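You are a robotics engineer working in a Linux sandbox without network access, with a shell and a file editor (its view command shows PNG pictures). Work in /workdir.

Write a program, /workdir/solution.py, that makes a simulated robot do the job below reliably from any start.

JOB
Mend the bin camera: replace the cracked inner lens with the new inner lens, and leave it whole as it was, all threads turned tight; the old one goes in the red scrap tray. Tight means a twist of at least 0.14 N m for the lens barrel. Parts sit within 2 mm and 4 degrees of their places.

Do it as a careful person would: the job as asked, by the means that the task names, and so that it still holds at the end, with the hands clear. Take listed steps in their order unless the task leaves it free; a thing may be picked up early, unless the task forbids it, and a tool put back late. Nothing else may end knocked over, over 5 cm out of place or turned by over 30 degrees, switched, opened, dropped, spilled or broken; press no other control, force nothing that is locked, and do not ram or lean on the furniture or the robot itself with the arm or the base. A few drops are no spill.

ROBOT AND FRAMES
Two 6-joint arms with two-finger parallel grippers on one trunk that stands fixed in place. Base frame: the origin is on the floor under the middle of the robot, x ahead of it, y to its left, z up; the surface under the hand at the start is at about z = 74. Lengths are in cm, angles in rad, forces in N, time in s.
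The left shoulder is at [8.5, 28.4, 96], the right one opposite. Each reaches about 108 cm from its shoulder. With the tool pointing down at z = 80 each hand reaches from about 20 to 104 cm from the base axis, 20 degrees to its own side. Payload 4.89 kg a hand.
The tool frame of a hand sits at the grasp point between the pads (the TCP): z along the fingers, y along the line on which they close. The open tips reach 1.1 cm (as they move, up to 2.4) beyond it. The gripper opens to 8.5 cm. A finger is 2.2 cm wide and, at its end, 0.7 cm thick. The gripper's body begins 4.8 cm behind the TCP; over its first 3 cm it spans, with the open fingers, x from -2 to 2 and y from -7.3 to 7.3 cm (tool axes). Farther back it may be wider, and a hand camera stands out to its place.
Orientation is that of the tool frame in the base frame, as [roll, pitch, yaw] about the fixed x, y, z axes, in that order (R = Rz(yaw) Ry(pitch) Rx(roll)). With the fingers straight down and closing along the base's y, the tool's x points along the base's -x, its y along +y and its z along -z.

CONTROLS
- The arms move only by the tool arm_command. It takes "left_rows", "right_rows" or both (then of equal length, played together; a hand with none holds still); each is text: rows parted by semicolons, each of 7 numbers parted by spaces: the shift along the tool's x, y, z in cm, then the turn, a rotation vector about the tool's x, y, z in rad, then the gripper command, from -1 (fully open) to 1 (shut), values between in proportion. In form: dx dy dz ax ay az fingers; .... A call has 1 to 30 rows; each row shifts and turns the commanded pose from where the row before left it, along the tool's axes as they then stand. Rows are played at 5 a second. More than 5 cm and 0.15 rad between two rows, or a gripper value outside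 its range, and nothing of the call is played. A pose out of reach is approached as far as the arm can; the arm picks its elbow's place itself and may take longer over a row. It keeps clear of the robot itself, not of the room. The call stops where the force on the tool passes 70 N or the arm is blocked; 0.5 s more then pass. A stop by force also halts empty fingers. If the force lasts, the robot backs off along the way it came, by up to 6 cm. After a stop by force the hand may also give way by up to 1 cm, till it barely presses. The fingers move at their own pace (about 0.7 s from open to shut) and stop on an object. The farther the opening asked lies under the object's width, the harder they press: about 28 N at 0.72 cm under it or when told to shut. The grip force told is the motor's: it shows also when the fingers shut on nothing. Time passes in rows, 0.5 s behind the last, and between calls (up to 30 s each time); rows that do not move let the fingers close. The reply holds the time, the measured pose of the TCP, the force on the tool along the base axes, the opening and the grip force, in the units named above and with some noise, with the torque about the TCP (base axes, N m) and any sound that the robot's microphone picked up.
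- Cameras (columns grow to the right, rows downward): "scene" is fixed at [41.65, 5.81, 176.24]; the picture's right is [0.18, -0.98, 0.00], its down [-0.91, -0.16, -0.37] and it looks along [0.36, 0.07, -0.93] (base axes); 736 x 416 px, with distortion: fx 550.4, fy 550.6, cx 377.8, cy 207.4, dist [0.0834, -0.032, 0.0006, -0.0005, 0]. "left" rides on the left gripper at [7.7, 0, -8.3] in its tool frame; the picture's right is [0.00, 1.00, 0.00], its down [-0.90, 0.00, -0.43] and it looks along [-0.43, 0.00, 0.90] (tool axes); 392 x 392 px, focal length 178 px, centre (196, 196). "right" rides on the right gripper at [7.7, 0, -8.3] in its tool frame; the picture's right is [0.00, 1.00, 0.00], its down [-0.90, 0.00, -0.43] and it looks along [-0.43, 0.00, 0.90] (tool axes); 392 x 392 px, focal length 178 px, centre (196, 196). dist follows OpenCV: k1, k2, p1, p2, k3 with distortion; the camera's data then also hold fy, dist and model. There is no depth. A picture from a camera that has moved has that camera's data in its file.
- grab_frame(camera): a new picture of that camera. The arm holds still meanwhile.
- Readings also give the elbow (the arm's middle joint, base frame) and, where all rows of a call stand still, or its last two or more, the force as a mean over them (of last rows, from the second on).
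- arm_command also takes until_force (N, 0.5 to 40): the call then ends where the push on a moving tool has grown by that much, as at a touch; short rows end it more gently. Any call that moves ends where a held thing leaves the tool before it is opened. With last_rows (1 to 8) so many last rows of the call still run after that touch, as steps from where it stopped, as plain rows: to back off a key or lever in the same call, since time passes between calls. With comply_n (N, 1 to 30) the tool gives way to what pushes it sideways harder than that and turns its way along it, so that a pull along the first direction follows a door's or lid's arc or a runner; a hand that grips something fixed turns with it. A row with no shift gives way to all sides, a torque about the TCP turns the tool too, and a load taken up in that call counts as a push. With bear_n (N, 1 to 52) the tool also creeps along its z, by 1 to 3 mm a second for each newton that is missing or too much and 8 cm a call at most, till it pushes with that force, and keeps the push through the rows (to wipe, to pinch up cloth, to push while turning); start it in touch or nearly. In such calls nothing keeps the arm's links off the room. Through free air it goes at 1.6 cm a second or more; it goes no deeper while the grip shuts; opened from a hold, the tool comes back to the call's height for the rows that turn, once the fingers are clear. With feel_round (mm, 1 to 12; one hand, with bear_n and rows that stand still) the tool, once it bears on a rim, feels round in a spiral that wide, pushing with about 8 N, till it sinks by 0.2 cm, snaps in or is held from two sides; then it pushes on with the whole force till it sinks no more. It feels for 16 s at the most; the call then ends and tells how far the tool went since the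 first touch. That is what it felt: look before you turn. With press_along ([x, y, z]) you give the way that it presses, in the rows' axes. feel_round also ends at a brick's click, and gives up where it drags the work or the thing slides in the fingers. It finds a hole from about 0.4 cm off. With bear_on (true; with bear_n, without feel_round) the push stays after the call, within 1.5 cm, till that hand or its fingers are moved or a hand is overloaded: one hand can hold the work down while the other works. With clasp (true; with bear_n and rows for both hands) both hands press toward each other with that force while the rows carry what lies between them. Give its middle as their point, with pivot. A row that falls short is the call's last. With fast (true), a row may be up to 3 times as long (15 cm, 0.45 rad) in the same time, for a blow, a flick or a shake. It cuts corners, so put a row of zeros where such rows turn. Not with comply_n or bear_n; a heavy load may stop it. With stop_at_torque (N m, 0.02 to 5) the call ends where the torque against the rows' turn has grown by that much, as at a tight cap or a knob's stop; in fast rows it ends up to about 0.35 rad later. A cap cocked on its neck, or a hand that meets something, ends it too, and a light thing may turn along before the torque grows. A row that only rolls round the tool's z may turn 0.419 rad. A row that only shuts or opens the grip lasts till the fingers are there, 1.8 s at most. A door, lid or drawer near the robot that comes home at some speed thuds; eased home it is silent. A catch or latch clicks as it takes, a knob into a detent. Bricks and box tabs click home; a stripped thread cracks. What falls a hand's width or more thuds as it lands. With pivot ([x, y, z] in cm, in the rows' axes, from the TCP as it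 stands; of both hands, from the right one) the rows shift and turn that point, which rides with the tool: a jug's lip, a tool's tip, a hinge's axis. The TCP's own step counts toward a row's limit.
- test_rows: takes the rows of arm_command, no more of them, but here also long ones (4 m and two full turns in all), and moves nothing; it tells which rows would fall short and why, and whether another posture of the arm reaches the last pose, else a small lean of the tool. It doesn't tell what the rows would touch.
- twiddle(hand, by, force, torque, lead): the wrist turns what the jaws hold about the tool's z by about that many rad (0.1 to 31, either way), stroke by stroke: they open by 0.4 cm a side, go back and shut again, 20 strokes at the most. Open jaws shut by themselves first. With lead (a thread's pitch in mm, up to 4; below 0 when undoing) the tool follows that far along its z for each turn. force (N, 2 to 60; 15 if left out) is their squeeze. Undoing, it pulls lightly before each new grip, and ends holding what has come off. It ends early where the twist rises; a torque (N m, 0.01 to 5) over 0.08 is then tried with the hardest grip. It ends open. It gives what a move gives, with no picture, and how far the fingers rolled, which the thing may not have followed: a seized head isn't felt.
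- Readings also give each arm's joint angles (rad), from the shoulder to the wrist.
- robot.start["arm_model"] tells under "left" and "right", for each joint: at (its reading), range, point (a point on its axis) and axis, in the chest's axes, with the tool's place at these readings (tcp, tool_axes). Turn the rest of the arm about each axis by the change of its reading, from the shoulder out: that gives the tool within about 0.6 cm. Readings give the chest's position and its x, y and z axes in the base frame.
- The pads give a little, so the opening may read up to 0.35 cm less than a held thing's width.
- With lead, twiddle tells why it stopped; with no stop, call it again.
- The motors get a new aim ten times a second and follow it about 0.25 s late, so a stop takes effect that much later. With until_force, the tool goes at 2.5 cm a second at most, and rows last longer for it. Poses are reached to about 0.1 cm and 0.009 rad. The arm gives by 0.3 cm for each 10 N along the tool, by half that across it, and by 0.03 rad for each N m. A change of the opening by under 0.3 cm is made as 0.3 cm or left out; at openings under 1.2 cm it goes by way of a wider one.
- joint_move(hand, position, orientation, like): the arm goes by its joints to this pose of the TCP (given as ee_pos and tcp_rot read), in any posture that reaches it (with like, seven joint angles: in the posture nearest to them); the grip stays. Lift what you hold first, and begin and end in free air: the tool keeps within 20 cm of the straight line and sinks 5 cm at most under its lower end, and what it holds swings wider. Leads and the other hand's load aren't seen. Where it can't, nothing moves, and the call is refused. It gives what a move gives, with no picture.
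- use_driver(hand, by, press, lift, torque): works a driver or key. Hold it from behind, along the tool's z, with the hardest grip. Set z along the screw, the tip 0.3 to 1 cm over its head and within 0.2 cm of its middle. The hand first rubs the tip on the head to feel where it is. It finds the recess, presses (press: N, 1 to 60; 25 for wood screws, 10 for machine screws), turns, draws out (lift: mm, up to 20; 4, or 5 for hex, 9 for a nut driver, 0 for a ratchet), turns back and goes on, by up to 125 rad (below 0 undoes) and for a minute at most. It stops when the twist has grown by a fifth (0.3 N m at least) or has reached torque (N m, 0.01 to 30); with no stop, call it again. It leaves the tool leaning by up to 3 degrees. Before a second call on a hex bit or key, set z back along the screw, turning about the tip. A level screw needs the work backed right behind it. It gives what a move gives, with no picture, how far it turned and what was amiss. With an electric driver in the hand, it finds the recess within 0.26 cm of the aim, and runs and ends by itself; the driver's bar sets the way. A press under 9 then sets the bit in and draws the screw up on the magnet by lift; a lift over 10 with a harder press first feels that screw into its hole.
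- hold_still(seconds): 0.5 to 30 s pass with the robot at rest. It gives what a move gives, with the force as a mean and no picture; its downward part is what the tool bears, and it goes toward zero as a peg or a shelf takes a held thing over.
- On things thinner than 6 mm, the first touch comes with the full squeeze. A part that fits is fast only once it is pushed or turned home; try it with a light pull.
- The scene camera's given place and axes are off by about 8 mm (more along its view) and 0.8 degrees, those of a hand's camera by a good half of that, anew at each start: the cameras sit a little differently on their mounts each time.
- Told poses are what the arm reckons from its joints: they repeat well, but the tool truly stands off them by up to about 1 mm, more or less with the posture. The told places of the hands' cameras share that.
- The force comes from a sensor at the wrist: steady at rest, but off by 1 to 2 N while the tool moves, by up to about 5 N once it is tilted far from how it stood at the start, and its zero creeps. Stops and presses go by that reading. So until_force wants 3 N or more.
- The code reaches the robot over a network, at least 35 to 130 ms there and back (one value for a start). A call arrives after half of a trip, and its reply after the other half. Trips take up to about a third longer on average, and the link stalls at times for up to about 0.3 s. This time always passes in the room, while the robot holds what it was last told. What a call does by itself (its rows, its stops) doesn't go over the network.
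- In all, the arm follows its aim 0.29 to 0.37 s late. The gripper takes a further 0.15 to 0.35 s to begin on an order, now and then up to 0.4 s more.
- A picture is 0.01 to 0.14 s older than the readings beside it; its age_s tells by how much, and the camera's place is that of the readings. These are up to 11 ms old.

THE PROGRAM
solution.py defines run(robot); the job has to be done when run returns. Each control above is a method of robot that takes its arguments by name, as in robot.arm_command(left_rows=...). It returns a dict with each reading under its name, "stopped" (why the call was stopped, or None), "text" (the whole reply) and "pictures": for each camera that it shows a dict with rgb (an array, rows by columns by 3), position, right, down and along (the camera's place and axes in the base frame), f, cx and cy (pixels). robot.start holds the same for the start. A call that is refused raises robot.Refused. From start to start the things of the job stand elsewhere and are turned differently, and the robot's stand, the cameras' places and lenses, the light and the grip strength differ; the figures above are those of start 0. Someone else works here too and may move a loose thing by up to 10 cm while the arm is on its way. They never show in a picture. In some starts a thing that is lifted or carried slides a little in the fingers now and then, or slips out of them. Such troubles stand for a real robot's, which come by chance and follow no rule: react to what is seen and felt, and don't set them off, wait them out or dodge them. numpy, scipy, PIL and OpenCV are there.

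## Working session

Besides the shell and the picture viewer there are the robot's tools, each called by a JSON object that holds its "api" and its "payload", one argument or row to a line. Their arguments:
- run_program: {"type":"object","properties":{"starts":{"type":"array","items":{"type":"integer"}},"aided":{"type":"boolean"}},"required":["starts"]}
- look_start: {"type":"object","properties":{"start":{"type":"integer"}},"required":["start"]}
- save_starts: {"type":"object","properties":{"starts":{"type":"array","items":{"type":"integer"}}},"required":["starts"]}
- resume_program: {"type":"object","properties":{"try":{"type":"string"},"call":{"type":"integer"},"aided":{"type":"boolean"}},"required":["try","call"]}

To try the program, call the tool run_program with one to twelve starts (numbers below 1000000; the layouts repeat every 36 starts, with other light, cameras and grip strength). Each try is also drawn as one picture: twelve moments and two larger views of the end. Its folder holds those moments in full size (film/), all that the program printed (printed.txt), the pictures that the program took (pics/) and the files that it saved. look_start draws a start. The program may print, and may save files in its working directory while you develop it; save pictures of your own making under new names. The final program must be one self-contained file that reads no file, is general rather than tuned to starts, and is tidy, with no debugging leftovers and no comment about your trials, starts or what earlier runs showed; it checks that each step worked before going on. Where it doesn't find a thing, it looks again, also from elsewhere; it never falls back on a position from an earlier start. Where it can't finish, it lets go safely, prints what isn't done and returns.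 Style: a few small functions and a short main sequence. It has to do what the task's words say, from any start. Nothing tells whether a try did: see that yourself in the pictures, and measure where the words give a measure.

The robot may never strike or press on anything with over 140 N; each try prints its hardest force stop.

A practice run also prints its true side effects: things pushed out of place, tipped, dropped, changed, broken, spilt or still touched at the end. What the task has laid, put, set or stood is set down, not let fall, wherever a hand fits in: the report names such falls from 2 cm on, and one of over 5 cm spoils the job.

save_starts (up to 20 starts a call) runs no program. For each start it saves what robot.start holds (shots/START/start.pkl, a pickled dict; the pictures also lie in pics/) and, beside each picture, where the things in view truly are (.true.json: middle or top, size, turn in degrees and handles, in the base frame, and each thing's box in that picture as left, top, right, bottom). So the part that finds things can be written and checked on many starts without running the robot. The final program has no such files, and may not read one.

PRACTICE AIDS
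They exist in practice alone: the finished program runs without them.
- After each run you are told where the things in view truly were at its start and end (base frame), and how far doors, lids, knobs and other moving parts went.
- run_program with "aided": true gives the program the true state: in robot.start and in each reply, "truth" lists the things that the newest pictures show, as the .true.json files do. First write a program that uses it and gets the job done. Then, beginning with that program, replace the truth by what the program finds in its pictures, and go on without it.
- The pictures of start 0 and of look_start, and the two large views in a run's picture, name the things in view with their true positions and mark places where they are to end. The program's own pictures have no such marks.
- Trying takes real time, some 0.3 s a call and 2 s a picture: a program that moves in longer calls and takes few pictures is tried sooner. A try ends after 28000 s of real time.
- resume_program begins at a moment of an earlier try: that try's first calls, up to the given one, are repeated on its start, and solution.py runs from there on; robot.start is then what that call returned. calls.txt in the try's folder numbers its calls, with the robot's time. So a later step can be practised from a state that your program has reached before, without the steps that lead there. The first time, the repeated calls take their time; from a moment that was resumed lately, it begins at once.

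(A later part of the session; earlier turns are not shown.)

```bash
cd /workdir; python3 -c "
import pickle,json,numpy as np
from PIL import Image
ims=[]
for i in range(36):
    s=pickle.load(open(f'shots/{i}/start.pkl','rb'))
    ims.append(s['pictures']['scene']['rgb'])
    T={}
    for c in ['scene','left','right']:
        t=json.load(open(f'shots/{i}/pics/000_{c}.true.json'))
        for th in t['things']: T[th['name']]=th
    b=np.array(T['lens barrel']['centre']); l=np.array(T['inner lens']['centre']) if 'inner lens' in T else None
    lf=T.get('leaflet')
    print(i,'barrel',b,'lens',l, 'rel',None if l is None else np.round(l-b,1)[:2],'tray',T['red scrap tray']['top'],'leaf',lf and (lf['centre'],lf['yaw']), list(s['pictures']), [k for k in T if k not in ('leaflet','lens barrel','inner lens','red scrap tray','scrap tray','light filter')])
for k in range(2,6):
    g=np.vstack([np.hstack(ims[6*k+2*r:6*k+2*r+2]) for r in range(3)])
    Image.fromarray(g).save(f'pics/grid{k}.png')
import cv2
g=np.vstack([np.hstack([cv2.resize(im,(490,277),interpolation=cv2.INTER_AREA) for im in ims[12+4*r:16+4*r]]) for r in range(6)])
Image.fromarray(g).save('pics/gridall.png')
"
```

```text
0 barrel [77.5 15.  82. ] lens [76.2 42.9 74.9] rel [-1.3 27.9] tray [80.5, -20.0, 74.4] leaf ([101.9, 23.3, 87.3], -83.0) ['scene', 'right', 'left'] []
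1 barrel [72.5 10.  82. ] lens [83.9 16.3 74.9] rel [11.4  6.3] tray [75.5, -25.0, 74.4] leaf None ['scene', 'right', 'left'] []
2 barrel [82.5 15.  82. ] lens [95.7 33.8 74.9] rel [13.2 18.8] tray [85.5, -20.0, 74.4] leaf None ['scene', 'right', 'left'] []
3 barrel [72.5 10.  82. ] lens [61.3 18.3 74.9] rel [-11.2   8.3] tray [75.5, -25.0, 74.4] leaf None ['scene', 'right', 'left'] []
4 barrel [77.5  0.  82. ] lens [72.2 18.7 74.9] rel [-5.3 18.7] tray [80.5, -35.0, 74.4] leaf None ['scene', 'right', 'left'] []
5 barrel [72.5 15.  82. ] lens [75.9 31.5 74.9] rel [ 3.4 16.5] tray [75.5, -20.0, 74.4] leaf None ['scene', 'right', 'left'] []
6 barrel [82.5 10.  82. ] lens [93.  25.1 74.9] rel [10.5 15.1] tray [85.5, -25.0, 74.4] leaf None ['scene', 'right', 'left'] []
7 barrel [77.5 -5.  82. ] lens [ 87.  -12.3  74.9] rel [ 9.5 -7.3] tray [80.5, -40.0, 74.4] leaf None ['scene', 'right', 'left'] []
8 barrel [77.5  0.  82. ] lens [63.4  6.2 74.9] rel [-14.1   6.2] tray [80.5, -35.0, 74.4] leaf None ['scene', 'right', 'left'] []
9 barrel [87.5  5.  82. ] lens [85.1 27.7 74.9] rel [-2.4 22.7] tray [90.5, -30.0, 74.4] leaf None ['scene', 'right', 'left'] []
10 barrel [77.5 15.  82. ] lens [70.2 32.  74.9] rel [-7.3 17. ] tray [80.5, -20.0, 74.4] leaf ([97.5, 16.1, 87.3], -76.0) ['scene', 'right', 'left'] []
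11 barrel [87.5  5.  82. ] lens [76.5 11.4 74.9] rel [-11.    6.4] tray [90.5, -30.0, 74.4] leaf None ['scene', 'right', 'left'] []
12 barrel [82.5  5.  82. ] lens [72.5 12.8 74.9] rel [-10.    7.8] tray [85.5, -30.0, 74.4] leaf None ['scene', 'right', 'left'] []
13 barrel [72.5  5.  82. ] lens [65.  31.7 74.9] rel [-7.5 26.7] tray [75.5, -30.0, 74.4] leaf None ['scene', 'right', 'left'] []
14 barrel [82.5 10.  82. ] lens [78.8 27.1 74.9] rel [-3.7 17.1] tray [85.5, -25.0, 74.4] leaf None ['scene', 'right', 'left'] []
15 barrel [72.5  5.  82. ] lens [63.6 29.3 74.9] rel [-8.9 24.3] tray [75.5, -30.0, 74.4] leaf None ['scene', 'right', 'left'] []
16 barrel [87.5  5.  82. ] lens [84.5 23.5 74.9] rel [-3.  18.5] tray [90.5, -30.0, 74.4] leaf None ['scene', 'right', 'left'] []
17 barrel [72.5 10.  82. ] lens [74.8 26.1 74.9] rel [ 2.3 16.1] tray [75.5, -25.0, 74.4] leaf None ['scene', 'right', 'left'] []
18 barrel [77.5 -5.  82. ] lens [88.7  8.2 74.9] rel [11.2 13.2] tray [80.5, -40.0, 74.4] leaf None ['scene', 'right', 'left'] []
19 barrel [77.5  5.  82. ] lens [83.8  7.3 74.9] rel [6.3 2.3] tray [80.5, -30.0, 74.4] leaf ([102.1, 15.4, 87.3], -104.0) ['scene', 'right', 'left'] []
20 barrel [72.5 10.  82. ] lens [59.6  6.5 74.9] rel [-12.9  -3.5] tray [75.5, -25.0, 74.4] leaf None ['scene', 'right', 'left'] []
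21 barrel [72.5  5.  82. ] lens [58.7 14.7 74.9] rel [-13.8   9.7] tray [75.5, -30.0, 74.4] leaf None ['scene', 'right', 'left'] []
22 barrel [82.5  5.  82. ] lens [71.8 14.5 74.9] rel [-10.7   9.5] tray [85.5, -30.0, 74.4] leaf None ['scene', 'right', 'left'] []
23 barrel [72.5  0.  82. ] lens [79.1 15.8 74.9] rel [ 6.6 15.8] tray [75.5, -35.0, 74.4] leaf None ['scene', 'right', 'left'] []
24 barrel [87.5 -5.  82. ] lens [82.4 11.9 74.9] rel [-5.1 16.9] tray [90.5, -40.0, 74.4] leaf None ['scene', 'right', 'left'] []
25 barrel [77.5  0.  82. ] lens [76.  23.2 74.9] rel [-1.5 23.2] tray [80.5, -35.0, 74.4] leaf ([98.4, 12.6, 87.3], -86.0) ['scene', 'right', 'left'] []
26 barrel [87.5  5.  82. ] lens [93.3 19.1 74.9] rel [ 5.8 14.1] tray [90.5, -30.0, 74.4] leaf None ['scene', 'right', 'left'] []
27 barrel [77.5  0.  82. ] lens [86.9  4.3 74.9] rel [9.4 4.3] tray [80.5, -35.0, 74.4] leaf None ['scene', 'right', 'left'] []
28 barrel [87.5 -5.  82. ] lens [76.1 12.2 74.9] rel [-11.4  17.2] tray [90.5, -40.0, 74.4] leaf None ['scene', 'right', 'left'] []
29 barrel [77.5 15.  82. ] lens [76.5 31.9 74.9] rel [-1.  16.9] tray [80.5, -20.0, 74.4] leaf None ['scene', 'right', 'left'] []
30 barrel [87.5 15.  82. ] lens [85.1 39.  74.9] rel [-2.4 24. ] tray [90.5, -20.0, 74.4] leaf None ['scene', 'right', 'left'] []
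31 barrel [87.5 10.  82. ] lens [82.3 27.5 74.9] rel [-5.2 17.5] tray [90.5, -25.0, 74.4] leaf None ['scene', 'right', 'left'] []
32 barrel [72.5 15.  82. ] lens [59.6 34.1 74.9] rel [-12.9  19.1] tray [75.5, -20.0, 74.4] leaf None ['scene', 'right', 'left'] []
33 barrel [87.5 -5.  82. ] lens [77.  23.6 74.9] rel [-10.5  28.6] tray [90.5, -40.0, 74.4] leaf None ['scene', 'right', 'left'] []
34 barrel [77.5 -5.  82. ] lens [88.4 -0.1 74.9] rel [10.9  4.9] tray [80.5, -40.0, 74.4] leaf None ['scene', 'right', 'left'] []
35 barrel [82.5  0.  82. ] lens [65.9 19.6 74.9] rel [-16.6  19.6] tray [85.5, -35.0, 74.4] leaf None ['scene', 'right', 'left'] []
```

View /workdir/pics/gridall.png

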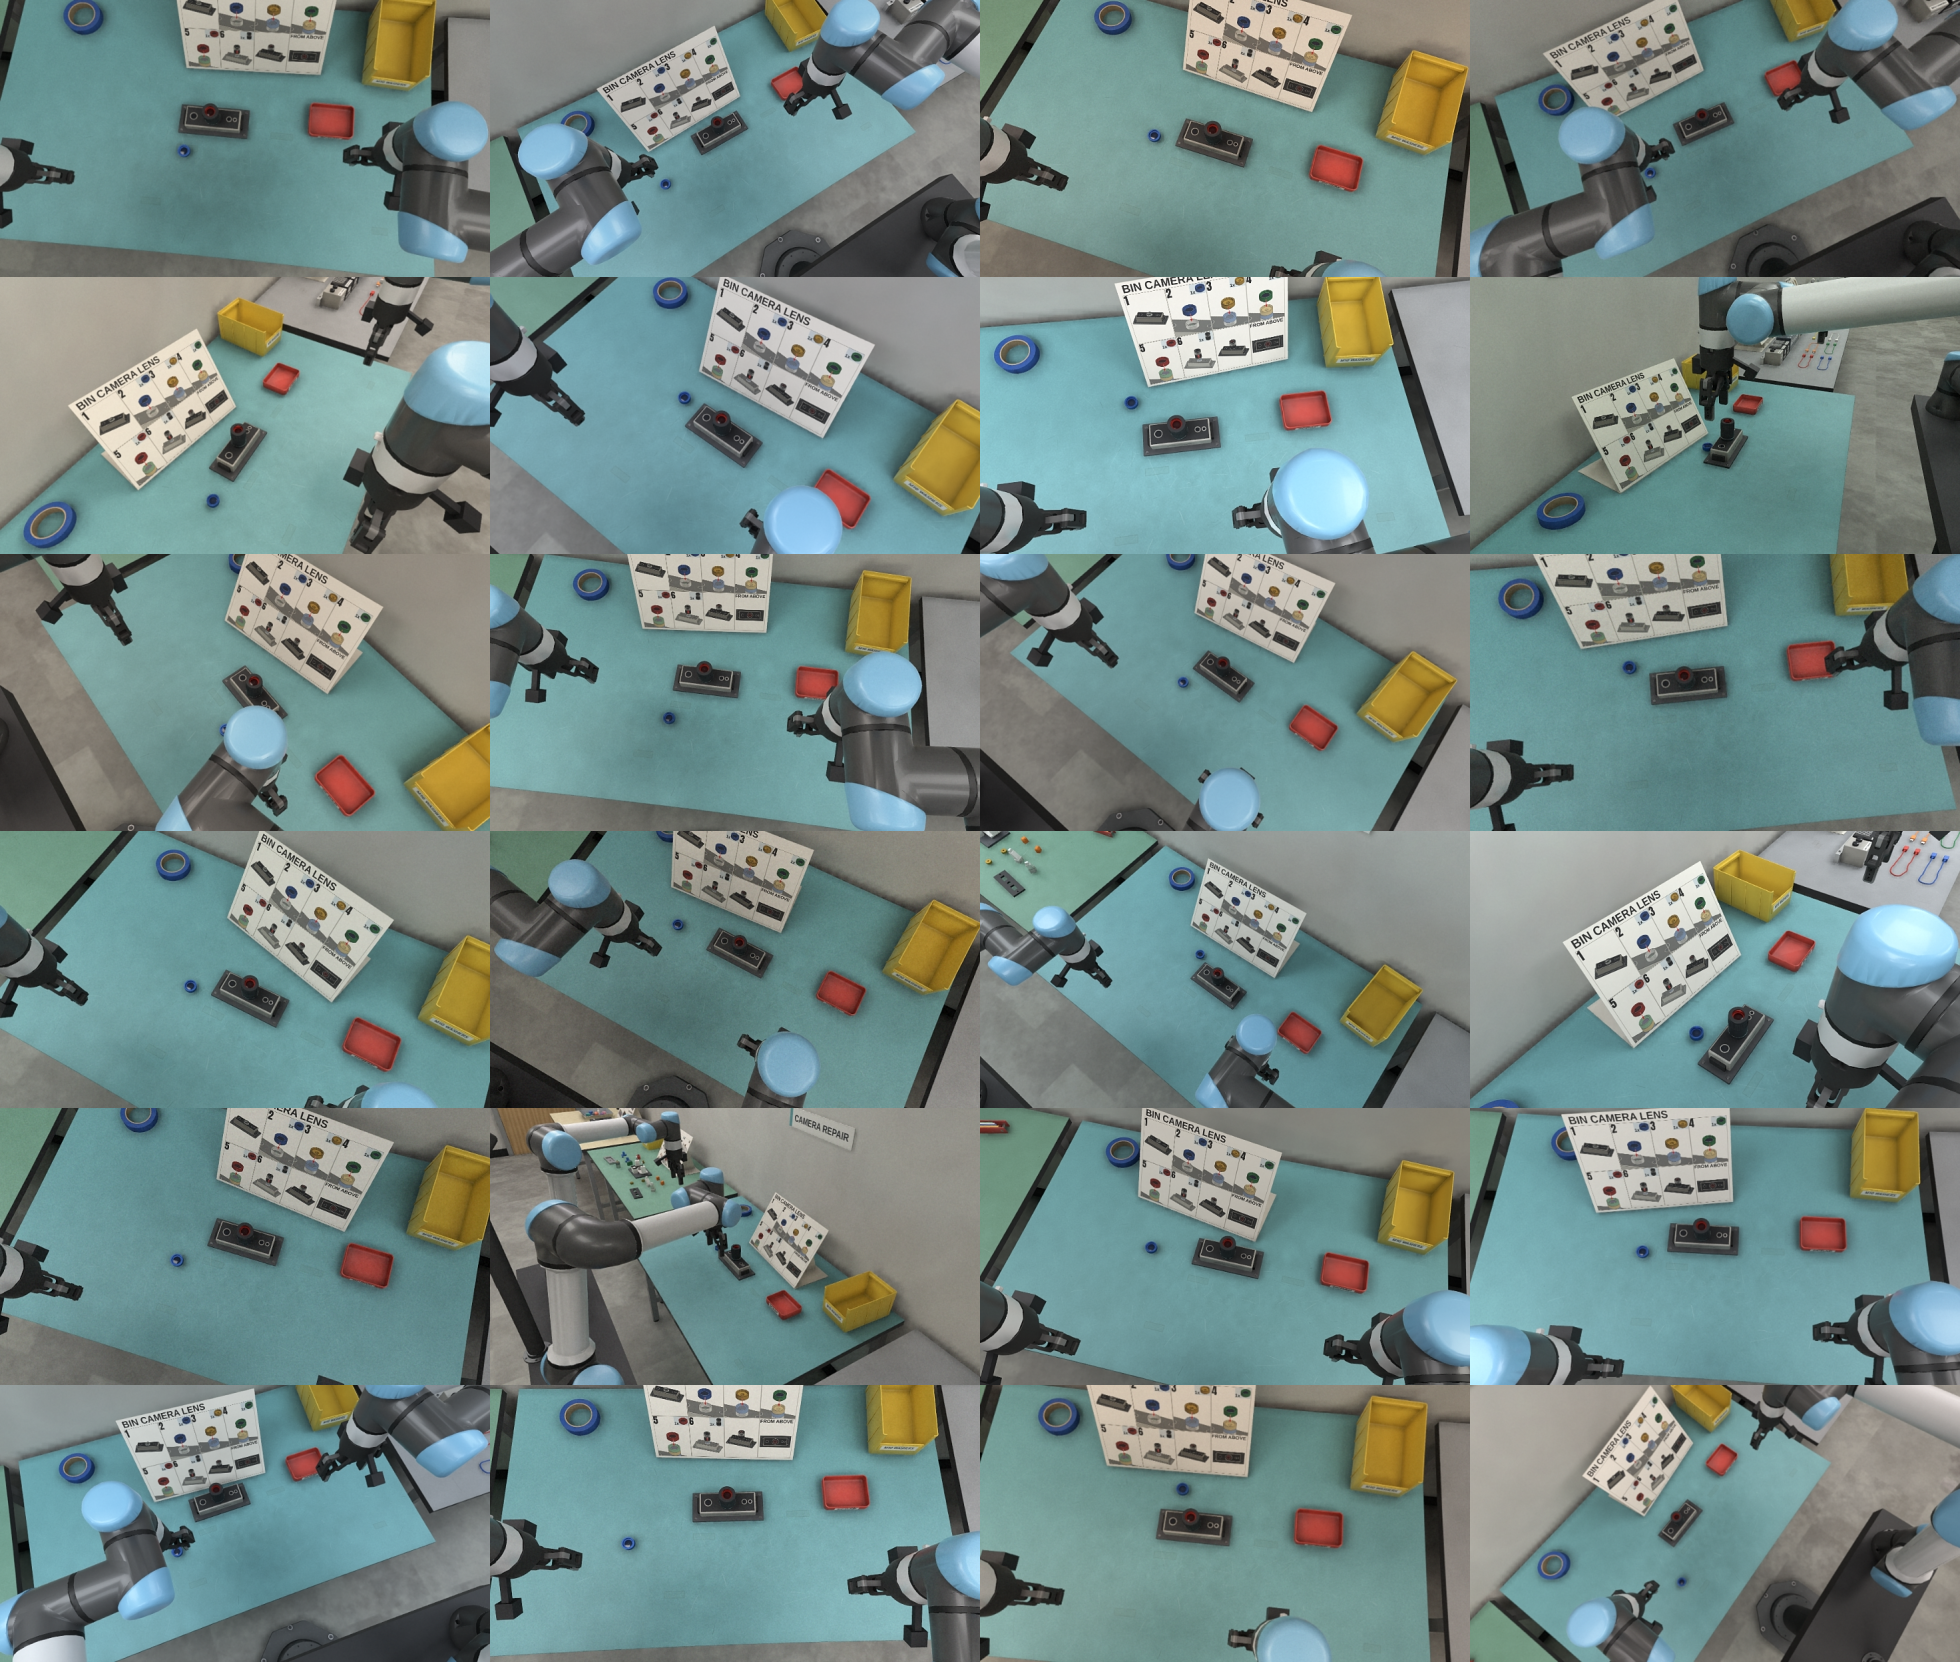

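```bash
mkdir -p /workdir/dev && cd /workdir && cat > dev/base.py <<'EOF'
import numpy as np, pickle, os
from scipy.spatial.transform import Rotation as Rot
def down(yaw=0.0):
    return Rot.from_euler('xyz',[np.pi,0,np.pi+yaw]).as_matrix()
class Arm:
    def __init__(s,robot,side):
        s.r=robot; s.side=side; s.last=robot.start; s.g=-1.0; s.n=0
    @property
    def pos(s): return np.array(s.last[s.side+'_ee_pos'],float)
    @property
    def rot(s): return Rot.from_euler('xyz',s.last[s.side+'_tcp_rot']).as_matrix()
    def show(s,tag=''):
        L=s.last;k=s.side
        print(tag,'t',L['clock'],L[k+'_ee_pos'],L[k+'_tcp_rot'],'F',L[k+'_contact_force'],'M',L[k+'_moment'],'w',L[k+'_grip_width'],'ff',L[k+'_finger_force'],'stop',L['stopped'],list(L.get('pictures',{})))
    def rows(s,rows,**kw):
        txt=';'.join(' '.join(f'{v:.5f}' for v in r) for r in rows)
        s.last=s.r.arm_command(**{s.side+'_rows':txt},**kw); return s.last
    def move(s,p,R=None,step=4.0,g=None,tail=0,**kw):
        if g is not None: s.g=g
        p0,R0=s.pos,s.rot
        R=R0 if R is None else R
        rv=Rot.from_matrix(R0.T@R).as_rotvec()
        n=int(max(1,np.ceil(np.linalg.norm(np.array(p)-p0)/step),np.ceil(np.linalg.norm(rv)/0.14)))
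        rows=[];Rc=R0
        for i in range(n):
            rows.append([*(Rc.T@(np.array(p)-p0)/n),*(rv/n),s.g]); Rc=Rc@Rot.from_rotvec(rv/n).as_matrix()
        rows+=[[0]*6+[s.g]]*tail
        for i in range(0,len(rows),30):
            s.rows(rows[i:i+30],**kw)
            if s.last['stopped']: break
        return s.last
    def grip(s,w,n=1):
        s.g=1-2*w/8.5
        return s.rows([[0]*6+[s.g]]*n)
    def shot(s,name,cam=None):
        r=s.r.grab_frame(camera=cam or s.side); s.last=r
        pickle.dump(r,open(f'{name}.pkl','wb')); return r
def things(r):
    t=r['truth']
    if isinstance(t,dict): t=t.get('things',t)
    return {x['name']:x for x in t}
EOF
cat > dev/e1.py <<'EOF'
def run(robot):
    print(os.getcwd(), os.path.exists('/workdir/dev/base.py'))
    print([m for m in dir(robot) if not m.startswith('_')])
    print(robot.start['truth'])
    T=things(robot.start)
    b=np.array(T['lens barrel']['centre']); l=np.array(T['inner lens']['centre'])
    A=Arm(robot,'left')
    A.move([l[0],l[1],86],down()); A.show(); print(A.last['text'])
    A.move([l[0],l[1],86],down()); A.show()
    A.shot('lens86')
    A.move([l[0],l[1],79],down()); A.show()
    A.shot('lens79')
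    A.move([l[0]-10,l[1],79],down()); A.show()
    for w in (8.5,6,4.6,3.6,2,0):
        A.grip(w); A.show(f'grip {w}')
        A.move([l[0]-10,l[1],77.2],down(),tail=2); A.show()
        A.move([l[0]-10,l[1],74.5],down(),step=0.1,until_force=4); A.show('touch')
        A.last=robot.hold_still(seconds=0.5); A.show('still')
        A.move([l[0]-10,l[1],78],down()); A.show()
    print(A.last['text'])
    A.grip(8.5)
    A.move([l[0]-10,l[1],92],down()); A.show()
    A.move([b[0],b[1],92],down()); A.show()
    r=A.shot('bar92'); print(r['truth'])
    A.move([b[0],b[1],88],down()); A.show()
    A.shot('bar88')
    A.move([b[0]-7,b[1],88],down()); A.show()
    A.move([b[0]-7,b[1],81],down()); A.show()
    A.shot('barside')
    A.move([b[0]-7,b[1],88],down()); A.show()
    A.move([b[0],b[1],88],down()); A.show()
    A.move([b[0],b[1],84.5],down()); A.show()
    A.move([b[0],b[1],84.5],down(),tail=2); A.show()
    A.shot('bar84')
    A.grip(3.8,3); A.show('grip')
    A.shot('bar84g')
    A.grip(5.4,3); A.show('open')
EOF
cat dev/base.py dev/e1.py > solution.py
```

```text
(no output)
```

{"api": "run_program", "payload": {
  "starts": [0],
  "aided": true
}}

```text
start 0: the program crashed; ended at 3 s after 3 calls; force stops 0; side effects: none; picture: runs/004_start0/film.png
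truly, at the start (base frame, cm): inner lens middle [76.2, 42.9, 74.9], turned 66.0 degrees; light filter middle [77.5, 15.0, 84.1], turned -90.0 degrees; lens barrel middle [77.5, 15.0, 82.0], turned -90.0 degrees; red scrap tray top [80.5, -20.0, 74.4], turned 90.0 degrees; leaflet middle [101.9, 23.3, 87.3], turned -83.0 degrees
truly, at the end (base frame, cm): inner lens middle [76.2, 42.9, 74.9], turned 66.0 degrees; light filter middle [77.5, 15.0, 84.1], turned -90.0 degrees; lens barrel middle [77.5, 15.0, 82.0], turned -90.0 degrees; red scrap tray top [80.5, -20.0, 74.4], turned 90.0 degrees; leaflet middle [101.9, 23.3, 87.3], turned -83.0 degrees; masking tape middle [107.5, 60.0, 75.2], turned -90.0 degrees
/workdir/runs/004_start0 True
['Refused', 'start']
[{'name': 'inner lens', 'centre': [76.2, 42.9, 74.9], 'size': [3.6, 3.6, 1.7], 'yaw': 66.0, 'tilt': 0, 'foot_top_z': [74.0, 75.7]}, {'name': 'light filter', 'centre': [77.5, 15.0, 84.1], 'size': [3.6, 3.6, 1.7], 'yaw': -90.0, 'tilt': 0, 'foot_top_z': [83.2, 85.0]}, {'name': 'lens barrel', 'centre': [77.5, 15.0, 82.0], 'size': [4.6, 4.6, 6.7], 'yaw': -90.0, 'tilt': 0, 'foot_top_z': [78.6, 85.4]}, {'name': 'red scrap tray', 'top': [80.5, -20.0, 74.4], 'size': [12.0, 9.0], 'yaw': 90.0}, {'name': 'leaflet', 'centre': [101.9, 23.3, 87.3], 'size': [42.0, 19.3, 26.5], 'yaw': -83.0, 'tilt': 0, 'foot_top_z': [74.0, 100.5]}]
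 t 1.9 [76.13, 42.88, 86.02] [3.142, -0.002, -3.142] F [-0.6, -0.4, -0.1] M [0.05, -0.09, 0.01] w 8.52 ff 0.1 stop None []
clock: 1.9
left_ee_pos: [76.13, 42.88, 86.02]
left_tcp_rot: [3.142, -0.002, -3.142]
left_contact_force: [-0.6, -0.4, -0.1]
left_moment: [0.05, -0.09, 0.01]
left_grip_width: 8.52
left_finger_force: 0.1
left_joint angles: [-0.204, 0.635, 0.0, 1.471, 2.103, 1.571, -0.204]
left_elbow: [30.8, 46.4, 130.19]
right_ee_pos: [47.01, -6.29, 113.66]
right_tcp_rot: [3.14, 0.001, 3.142]
right_contact_force: [0.0, 0.3, 0.1]
right_moment: [-0.05, -0.02, 0.02]
right_grip_width: 8.52
right_finger_force: 0.0
right_joint angles: [0.468, 0.082, 0.0, 1.503, 1.585, 1.571, 0.468]
right_elbow: [8.8, -39.8, 138.39]
left joints allow a turn about the tool's z of: [2.793, -3.142]
chest position: [-0.0, -0.02, 96.0]
chest axes: [[1.0, -0.0001, 0.0002], [0.0001, 1.0, 0.0001], [-0.0002, -0.0001, 1.0]]
 t 2.8 [76.29, 42.92, 85.92] [3.142, 0.0, -3.142] F [-0.2, -0.3, 0.1] M [0.03, -0.02, 0.0] w 8.52 ff 0.2 stop None []
Traceback (most recent call last):
  File "solution.py", line 52, in run
    A.move([l[0],l[1],79],down()); A.show()
    ~~~~~~^^^^^^^^^^^^^^^^^^^^^^^
  File "solution.py", line 20, in move
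    p0,R0=s.pos,s.rot
          ^^^^^
  File "solution.py", line 9, in pos
    def pos(s): return np.array(s.last[s.side+'_ee_pos'],float)
                                ~~~~~~^^^^^^^^^^^^^^^^^^
KeyError: 'left_ee_pos'
```

```bash
cd /workdir && python3 - <<'EOF'
import pickle
r=pickle.load(open('runs/004_start0/lens86.pkl','rb'))
print({k:v for k,v in r.items() if k!='pictures'})
print({k:v for k,v in r['pictures']['left'].items() if k!='rgb'})
EOF
ls -R runs/004_start0; cat runs/004_start0/calls.txt
sed -i 's/r=s.r.grab_frame(camera=cam or s.side); s.last=r/r=s.r.grab_frame(camera=cam or s.side); r["state"]={k:v for k,v in s.last.items() if k!="pictures"}/' dev/base.py
cat dev/base.py dev/e1.py > solution.py
```

```text
{'stopped': None, 'text': 'taken', 'taken': '', 'truth': [{'name': 'inner lens', 'centre': [76.2, 42.9, 74.9], 'size': [3.6, 3.6, 1.7], 'yaw': 66.0, 'tilt': 0, 'foot_top_z': [74.0, 75.7]}, {'name': 'light filter', 'centre': [77.5, 15.0, 84.1], 'size': [3.6, 3.6, 1.7], 'yaw': -90.0, 'tilt': 0, 'foot_top_z': [83.2, 85.0]}, {'name': 'lens barrel', 'centre': [77.5, 15.0, 82.0], 'size': [4.6, 4.6, 6.7], 'yaw': -90.0, 'tilt': 0, 'foot_top_z': [78.6, 85.4]}, {'name': 'red scrap tray', 'top': [80.5, -20.0, 74.4], 'size': [12.0, 9.0], 'yaw': 90.0}, {'name': 'leaflet', 'centre': [101.9, 23.3, 87.3], 'size': [42.0, 19.3, 26.5], 'yaw': -83.0, 'tilt': 0, 'foot_top_z': [74.0, 100.5]}, {'name': 'masking tape', 'centre': [107.5, 60.0, 75.2], 'size': [11.2, 11.2, 2.5], 'yaw': -90.0, 'tilt': 0, 'foot_top_z': [74.0, 76.5]}]}
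{'position': array([68.59, 42.92, 94.33]), 'right': array([-7.e-04,  1.e+00,  7.e-04]), 'down': array([9.031e-01, 4.000e-04, 4.295e-01]), 'along': array([ 4.295e-01,  9.000e-04, -9.031e-01]), 'f': 177.6, 'cx': 196.0, 'cy': 196.0, 'age_s': 0.033}
runs/004_start0:
calls.txt
film
film.png
lens86.pkl
pics
printed.txt
solution.py

runs/004_start0/film:
00_0s.png
01_0s.png
02_0s.png
03_0s.png
04_0s.png
05_0s.png
06_3s.png
07_3s.png
08_3s.png
09_3s.png
10_3s.png
11_3s.png

runs/004_start0/pics:
000_left.json
000_left.png
000_right.json
000_right.png
000_scene.json
000_scene.png
003_left.json
003_left.png
1 1.9 s arm_command
2 2.8 s arm_command
3 2.9 s grab_frame
```

{"api": "run_program", "payload": {
  "starts": [0],
  "aided": true
}}

```text
start 0: the program ran to its end; ended at 71 s after 53 calls; force stops 0; side effects: none; picture: runs/005_start0/film.png
truly, at the start (base frame, cm): inner lens middle [76.2, 42.9, 74.9], turned 66.0 degrees; light filter middle [77.5, 15.0, 84.1], turned -90.0 degrees; lens barrel middle [77.5, 15.0, 82.0], turned -90.0 degrees; red scrap tray top [80.5, -20.0, 74.4], turned 90.0 degrees; leaflet middle [101.9, 23.3, 87.3], turned -83.0 degrees
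truly, at the end (base frame, cm): inner lens middle [81.3, 37.9, 74.9], turned 61.0 degrees; light filter middle [77.5, 15.0, 84.1], turned -90.0 degrees; lens barrel middle [77.5, 15.0, 82.0], turned -90.0 degrees; red scrap tray top [80.5, -20.0, 74.4], turned 90.0 degrees; leaflet middle [101.9, 23.3, 87.3], turned -83.0 degrees; scrap tray middle [80.5, -20.0, 75.5], turned -90.0 degrees
, 0.0, 3.142]
right_contact_force: [0.6, 0.3, 0.8]
right_moment: [-0.05, 0.06, 0.01]
right_grip_width: 8.52
right_finger_force: 0.0
right_joint angles: [0.468, 0.082, 0.0, 1.501, 1.585, 1.571, 0.468]
right_elbow: [8.8, -39.8, 138.39]
left joints allow a turn about the tool's z of: [2.793, -3.316]
chest position: [0.01, -0.01, 96.0]
chest axes: [[1.0, 0.0, 0.0], [0.0, 1.0, 0.0], [0.0, 0.0, 1.0]]
 t 56.6 [66.15, 42.88, 92.04] [3.14, 0.005, -3.141] F [-0.5, 0.0, -0.2] M [-0.01, -0.07, 0.0] w 8.49 ff 0.0 stop None []
 t 58.9 [77.35, 14.91, 92.04] [3.141, 0.001, 3.141] F [-0.5, 0.6, -0.1] M [-0.11, -0.07, 0.0] w 8.49 ff 0.0 stop None []
[{'name': 'inner lens', 'centre': [81.3, 37.9, 74.9], 'size': [3.6, 3.6, 1.7], 'yaw': 61.0, 'tilt': 0, 'foot_top_z': [74.0, 75.7]}, {'name': 'light filter', 'centre': [77.5, 15.0, 84.1], 'size': [3.6, 3.6, 1.7], 'yaw': -90.0, 'tilt': 0, 'foot_top_z': [83.2, 85.0]}, {'name': 'lens barrel', 'centre': [77.5, 15.0, 82.0], 'size': [4.6, 4.6, 6.7], 'yaw': -90.0, 'tilt': 0, 'foot_top_z': [78.6, 85.4]}, {'name': 'red scrap tray', 'top': [80.5, -20.0, 74.4], 'size': [12.0, 9.0], 'yaw': 90.0}, {'name': 'leaflet', 'centre': [101.9, 23.3, 87.3], 'size': [42.0, 19.3, 26.5], 'yaw': -83.0, 'tilt': 0, 'foot_top_z': [74.0, 100.5]}, {'name': 'scrap tray', 'centre': [80.5, -20.0, 75.5], 'size': [13.0, 10.0, 3.0], 'yaw': -90.0, 'tilt': 0, 'foot_top_z': [74.0, 77.0]}]
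 t 60.0 [77.57, 15.01, 88.0] [-3.138, 0.002, -3.141] F [-1.0, -0.6, 0.3] M [0.07, -0.14, 0.01] w 8.49 ff 0.0 stop None []
 t 61.2 [70.46, 15.07, 88.02] [3.14, -0.002, -3.14] F [-0.5, -0.2, 0.0] M [0.04, -0.08, 0.0] w 8.49 ff 0.0 stop None []
 t 62.3 [70.51, 14.95, 81.0] [3.138, -0.007, -3.142] F [-0.6, -0.4, 0.3] M [0.04, -0.11, 0.01] w 8.49 ff 0.0 stop None []
 t 63.5 [70.42, 15.05, 87.97] [-3.137, 0.005, 3.133] F [-0.1, -0.3, -0.7] M [0.04, -0.01, 0.01] w 8.49 ff 0.0 stop None []
 t 64.5 [77.51, 15.03, 88.05] [-3.138, -0.002, -3.142] F [-0.4, 0.0, -0.2] M [-0.01, -0.07, 0.01] w 8.49 ff 0.1 stop None []
 t 65.4 [77.5, 15.0, 84.48] [3.136, 0.0, -3.131] F [-0.4, -0.3, 0.3] M [0.03, -0.05, 0.02] w 8.49 ff 0.2 stop None []
 t 66.7 [77.51, 15.0, 84.47] [-3.136, 0.002, 3.134] F [-0.5, -0.6, 0.5] M [0.08, -0.08, 0.01] w 8.49 ff 0.0 stop None []
grip t 68.8 [77.51, 14.98, 84.48] [-3.136, 0.003, 3.134] F [-0.7, -0.4, 0.7] M [0.03, -0.11, 0.0] w 4.59 ff 27.0 stop None []
open t 70.6 [77.51, 14.99, 84.48] [-3.136, 0.003, 3.134] F [-0.8, -0.2, 0.3] M [0.02, -0.12, 0.01] w 5.4 ff 0.0 stop None []
```

```bash
cd /workdir && grep -E "^( t|grip|touch|still|open)" runs/005_start0/printed.txt | cut -c1-170; cat > dev/view.py <<'EOF'
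import sys,pickle,numpy as np,cv2
from PIL import Image
def load(f):
    if f.endswith('.pkl'):
        r=pickle.load(open(f,'rb')); return list(r['pictures'].values())[0]['rgb']
    return np.array(Image.open(f).convert('RGB'))
if __name__=='__main__':
    out=sys.argv[1]; cols=int(sys.argv[2]); sc=float(sys.argv[3]); fs=sys.argv[4:]
    crop=None
    if ',' in fs[0]: crop=[int(v) for v in fs[0].split(',')]; fs=fs[1:]
    ims=[load(f) for f in fs]
    if crop: ims=[i[crop[1]:crop[3],crop[0]:crop[2]] for i in ims]
    ims=[cv2.resize(i,None,fx=sc,fy=sc,interpolation=cv2.INTER_CUBIC) for i in ims]
    for i,f in zip(ims,fs): cv2.putText(i,f.split('/')[-1][:-4],(3,14),0,0.5,(255,255,0),1)
    while len(ims)%cols: ims.append(np.zeros_like(ims[0]))
    Image.fromarray(np.vstack([np.hstack(ims[r:r+cols]) for r in range(0,len(ims),cols)])).save(out)
EOF
cd runs/005_start0; python3 ../../dev/view.py ../../pics/v.png 3 1.6 lens86.pkl lens79.pkl bar92.pkl bar88.pkl barside.pkl bar84g.pkl
```

```text
 t 1.9 [76.18, 42.88, 86.0] [3.142, -0.002, -3.142] F [-0.7, -0.6, 0.0] M [0.08, -0.1, 0.01] w 8.52 ff 0.1 stop None []
 t 2.8 [76.18, 42.89, 85.98] [3.142, 0.0, -3.142] F [-0.9, -0.3, -0.2] M [0.03, -0.12, 0.01] w 8.52 ff 0.0 stop None []
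 t 4.0 [76.21, 42.99, 79.06] [3.142, 0.0, -3.142] F [-0.7, -0.2, 0.2] M [0.02, -0.11, 0.01] w 8.52 ff 0.0 stop None []
 t 5.3 [66.23, 42.87, 78.96] [3.142, 0.003, -3.142] F [-0.1, -0.2, -0.4] M [0.05, -0.03, 0.01] w 8.52 ff 0.0 stop None []
grip 8.5 t 6.2 [66.23, 42.86, 78.97] [-3.142, 0.0, -3.142] F [0.0, -0.1, -0.2] M [0.02, -0.01, 0.01] w 8.52 ff 0.0 stop None []
 t 7.5 [66.18, 42.95, 77.16] [-3.142, 0.0, -3.142] F [-0.6, -0.3, 0.8] M [0.04, -0.09, 0.0] w 8.52 ff 0.1 stop None []
touch t 12.9 [66.22, 42.94, 75.09] [-3.142, 0.0, -3.142] F [-0.4, -0.5, 0.9] M [0.08, -0.08, 0.0] w 8.52 ff 0.2 stop stopped in row 24 (left hand): the force on the tool 
still t 13.9 [66.23, 42.94, 75.09] [-3.142, 0.0, -3.142] F [-0.5, -0.4, 0.7] M [0.05, -0.07, 0.01] w 8.52 ff 0.0 stop None []
 t 15.0 [66.12, 42.82, 77.95] [-3.142, 0.0, -3.142] F [-0.6, -0.4, -0.5] M [0.05, -0.09, -0.01] w 8.52 ff 0.1 stop None []
grip 6 t 16.2 [66.12, 42.84, 77.98] [-3.142, 0.0, -3.142] F [-0.5, -0.1, -0.5] M [0.01, -0.09, -0.01] w 6.03 ff 0.0 stop None []
 t 17.5 [66.24, 42.94, 77.21] [-3.142, 0.0, -3.142] F [-0.6, 0.2, 0.0] M [-0.03, -0.1, 0.0] w 6.03 ff 0.0 stop None []
touch t 21.2 [66.26, 42.94, 75.86] [-3.142, 0.0, -3.142] F [-0.3, -0.2, 0.6] M [0.03, -0.05, 0.02] w 6.03 ff 0.0 stop stopped in row 16 (left hand): the force on the tool
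still t 22.3 [66.26, 42.94, 75.86] [-3.142, 0.0, -3.142] F [-0.1, -0.2, 0.3] M [0.03, -0.03, 0.01] w 6.03 ff 0.0 stop None []
 t 23.2 [66.14, 42.9, 78.0] [-3.142, 0.0, -3.142] F [-0.5, 0.0, -0.5] M [-0.02, -0.08, -0.01] w 6.03 ff 0.0 stop None []
grip 4.6 t 24.5 [66.14, 42.89, 78.02] [-3.142, 0.0, -3.142] F [-0.4, -0.1, -0.4] M [0.0, -0.07, -0.01] w 4.65 ff 0.0 stop None []
 t 25.8 [66.25, 42.93, 77.22] [-3.142, 0.0, -3.142] F [-0.7, -0.1, 0.2] M [0.0, -0.1, 0.02] w 4.65 ff 0.1 stop None []
touch t 29.1 [66.26, 42.9, 76.17] [-3.142, 0.0, -3.142] F [-0.4, -0.5, 0.9] M [0.05, -0.09, 0.01] w 4.65 ff 0.1 stop stopped in row 14 (left hand): the force on the tool 
still t 30.2 [66.27, 42.9, 76.17] [-3.142, 0.0, -3.142] F [-0.6, -0.4, 0.8] M [0.03, -0.1, 0.01] w 4.65 ff 0.1 stop None []
 t 31.2 [66.15, 42.88, 77.94] [-3.142, 0.0, -3.142] F [-0.6, -0.2, -0.3] M [0.02, -0.1, 0.01] w 4.65 ff 0.1 stop None []
grip 3.6 t 32.5 [66.16, 42.87, 77.96] [-3.142, 0.0, -3.142] F [-0.7, -0.1, -0.4] M [0.01, -0.11, -0.01] w 3.63 ff 0.0 stop None []
 t 33.8 [66.19, 42.88, 77.27] [-3.142, 0.0, -3.142] F [-0.5, -0.6, -0.2] M [0.07, -0.08, 0.02] w 3.63 ff 0.0 stop None []
touch t 36.9 [66.18, 42.88, 76.27] [-3.142, 0.0, -3.142] F [-0.9, -0.6, 0.2] M [0.06, -0.12, 0.02] w 3.63 ff 0.0 stop stopped in row 13 (left hand): the force on the tool
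still t 38.0 [66.18, 42.88, 76.27] [-3.142, 0.0, -3.142] F [-0.7, -0.6, 0.0] M [0.06, -0.1, 0.02] w 3.63 ff 0.0 stop None []
 t 38.8 [66.23, 42.98, 78.0] [-3.142, 0.0, -3.142] F [-0.3, 0.0, -0.8] M [-0.02, -0.05, -0.01] w 3.63 ff 0.0 stop None []
grip 2 t 40.1 [66.23, 42.96, 78.01] [-3.142, 0.0, -3.142] F [-0.4, 0.3, -0.7] M [-0.05, -0.07, -0.01] w 2.04 ff 0.1 stop None []
 t 41.4 [66.2, 42.86, 77.22] [-3.142, 0.0, -3.142] F [-0.4, -0.3, 0.1] M [0.04, -0.06, 0.01] w 2.04 ff 0.0 stop None []
touch t 44.2 [66.2, 42.87, 76.41] [-3.142, 0.0, -3.142] F [-0.1, -0.4, 0.6] M [0.05, -0.02, 0.01] w 2.04 ff 0.1 stop stopped in row 11 (left hand): the force on the tool 
still t 45.3 [66.2, 42.87, 76.41] [-3.142, 0.0, -3.142] F [0.0, -0.5, 0.6] M [0.06, 0.01, 0.02] w 2.04 ff 0.0 stop None []
 t 46.1 [66.2, 42.95, 77.98] [-3.142, 0.0, -3.142] F [-0.4, -0.2, 0.0] M [0.03, -0.07, -0.01] w 2.04 ff 0.1 stop None []
grip 0 t 47.4 [66.2, 42.93, 78.0] [-3.141, 0.0, -3.133] F [-0.3, -0.2, -0.6] M [0.03, -0.06, -0.01] w 0.0 ff 20.5 stop None []
 t 48.7 [66.22, 42.83, 77.14] [3.142, 0.0, 3.141] F [-0.5, 0.1, 0.1] M [-0.02, -0.07, 0.01] w 0.0 ff 20.4 stop None []
touch t 51.3 [66.22, 42.9, 76.38] [3.142, 0.0, 3.141] F [-0.1, -0.4, 0.7] M [0.04, -0.01, 0.02] w 0.0 ff 20.8 stop stopped in row 10 (left hand): the force on the tool ch
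still t 52.3 [66.22, 42.9, 76.38] [3.142, 0.0, 3.141] F [-0.3, -0.3, 0.5] M [0.03, -0.05, 0.02] w 0.0 ff 20.6 stop None []
 t 53.2 [66.19, 42.89, 77.97] [3.142, 0.0, 3.141] F [-0.6, -0.1, -0.5] M [0.0, -0.09, -0.01] w 0.0 ff 20.5 stop None []
 t 56.6 [66.15, 42.88, 92.04] [3.14, 0.005, -3.141] F [-0.5, 0.0, -0.2] M [-0.01, -0.07, 0.0] w 8.49 ff 0.0 stop None []
 t 58.9 [77.35, 14.91, 92.04] [3.141, 0.001, 3.141] F [-0.5, 0.6, -0.1] M [-0.11, -0.07, 0.0] w 8.49 ff 0.0 stop None []
 t 60.0 [77.57, 15.01, 88.0] [-3.138, 0.002, -3.141] F [-1.0, -0.6, 0.3] M [0.07, -0.14, 0.01] w 8.49 ff 0.0 stop None []
 t 61.2 [70.46, 15.07, 88.02] [3.14, -0.002, -3.14] F [-0.5, -0.2, 0.0] M [0.04, -0.08, 0.0] w 8.49 ff 0.0 stop None []
 t 62.3 [70.51, 14.95, 81.0] [3.138, -0.007, -3.142] F [-0.6, -0.4, 0.3] M [0.04, -0.11, 0.01] w 8.49 ff 0.0 stop None []
 t 63.5 [70.42, 15.05, 87.97] [-3.137, 0.005, 3.133] F [-0.1, -0.3, -0.7] M [0.04, -0.01, 0.01] w 8.49 ff 0.0 stop None []
 t 64.5 [77.51, 15.03, 88.05] [-3.138, -0.002, -3.142] F [-0.4, 0.0, -0.2] M [-0.01, -0.07, 0.01] w 8.49 ff 0.1 stop None []
 t 65.4 [77.5, 15.0, 84.48] [3.136, 0.0, -3.131] F [-0.4, -0.3, 0.3] M [0.03, -0.05, 0.02] w 8.49 ff 0.2 stop None []
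 t 66.7 [77.51, 15.0, 84.47] [-3.136, 0.002, 3.134] F [-0.5, -0.6, 0.5] M [0.08, -0.08, 0.01] w 8.49 ff 0.0 stop None []
grip t 68.8 [77.51, 14.98, 84.48] [-3.136, 0.003, 3.134] F [-0.7, -0.4, 0.7] M [0.03, -0.11, 0.0] w 4.59 ff 27.0 stop None []
open t 70.6 [77.51, 14.99, 84.48] [-3.136, 0.003, 3.134] F [-0.8, -0.2, 0.3] M [0.02, -0.12, 0.01] w 5.4 ff 0.0 stop None []
```

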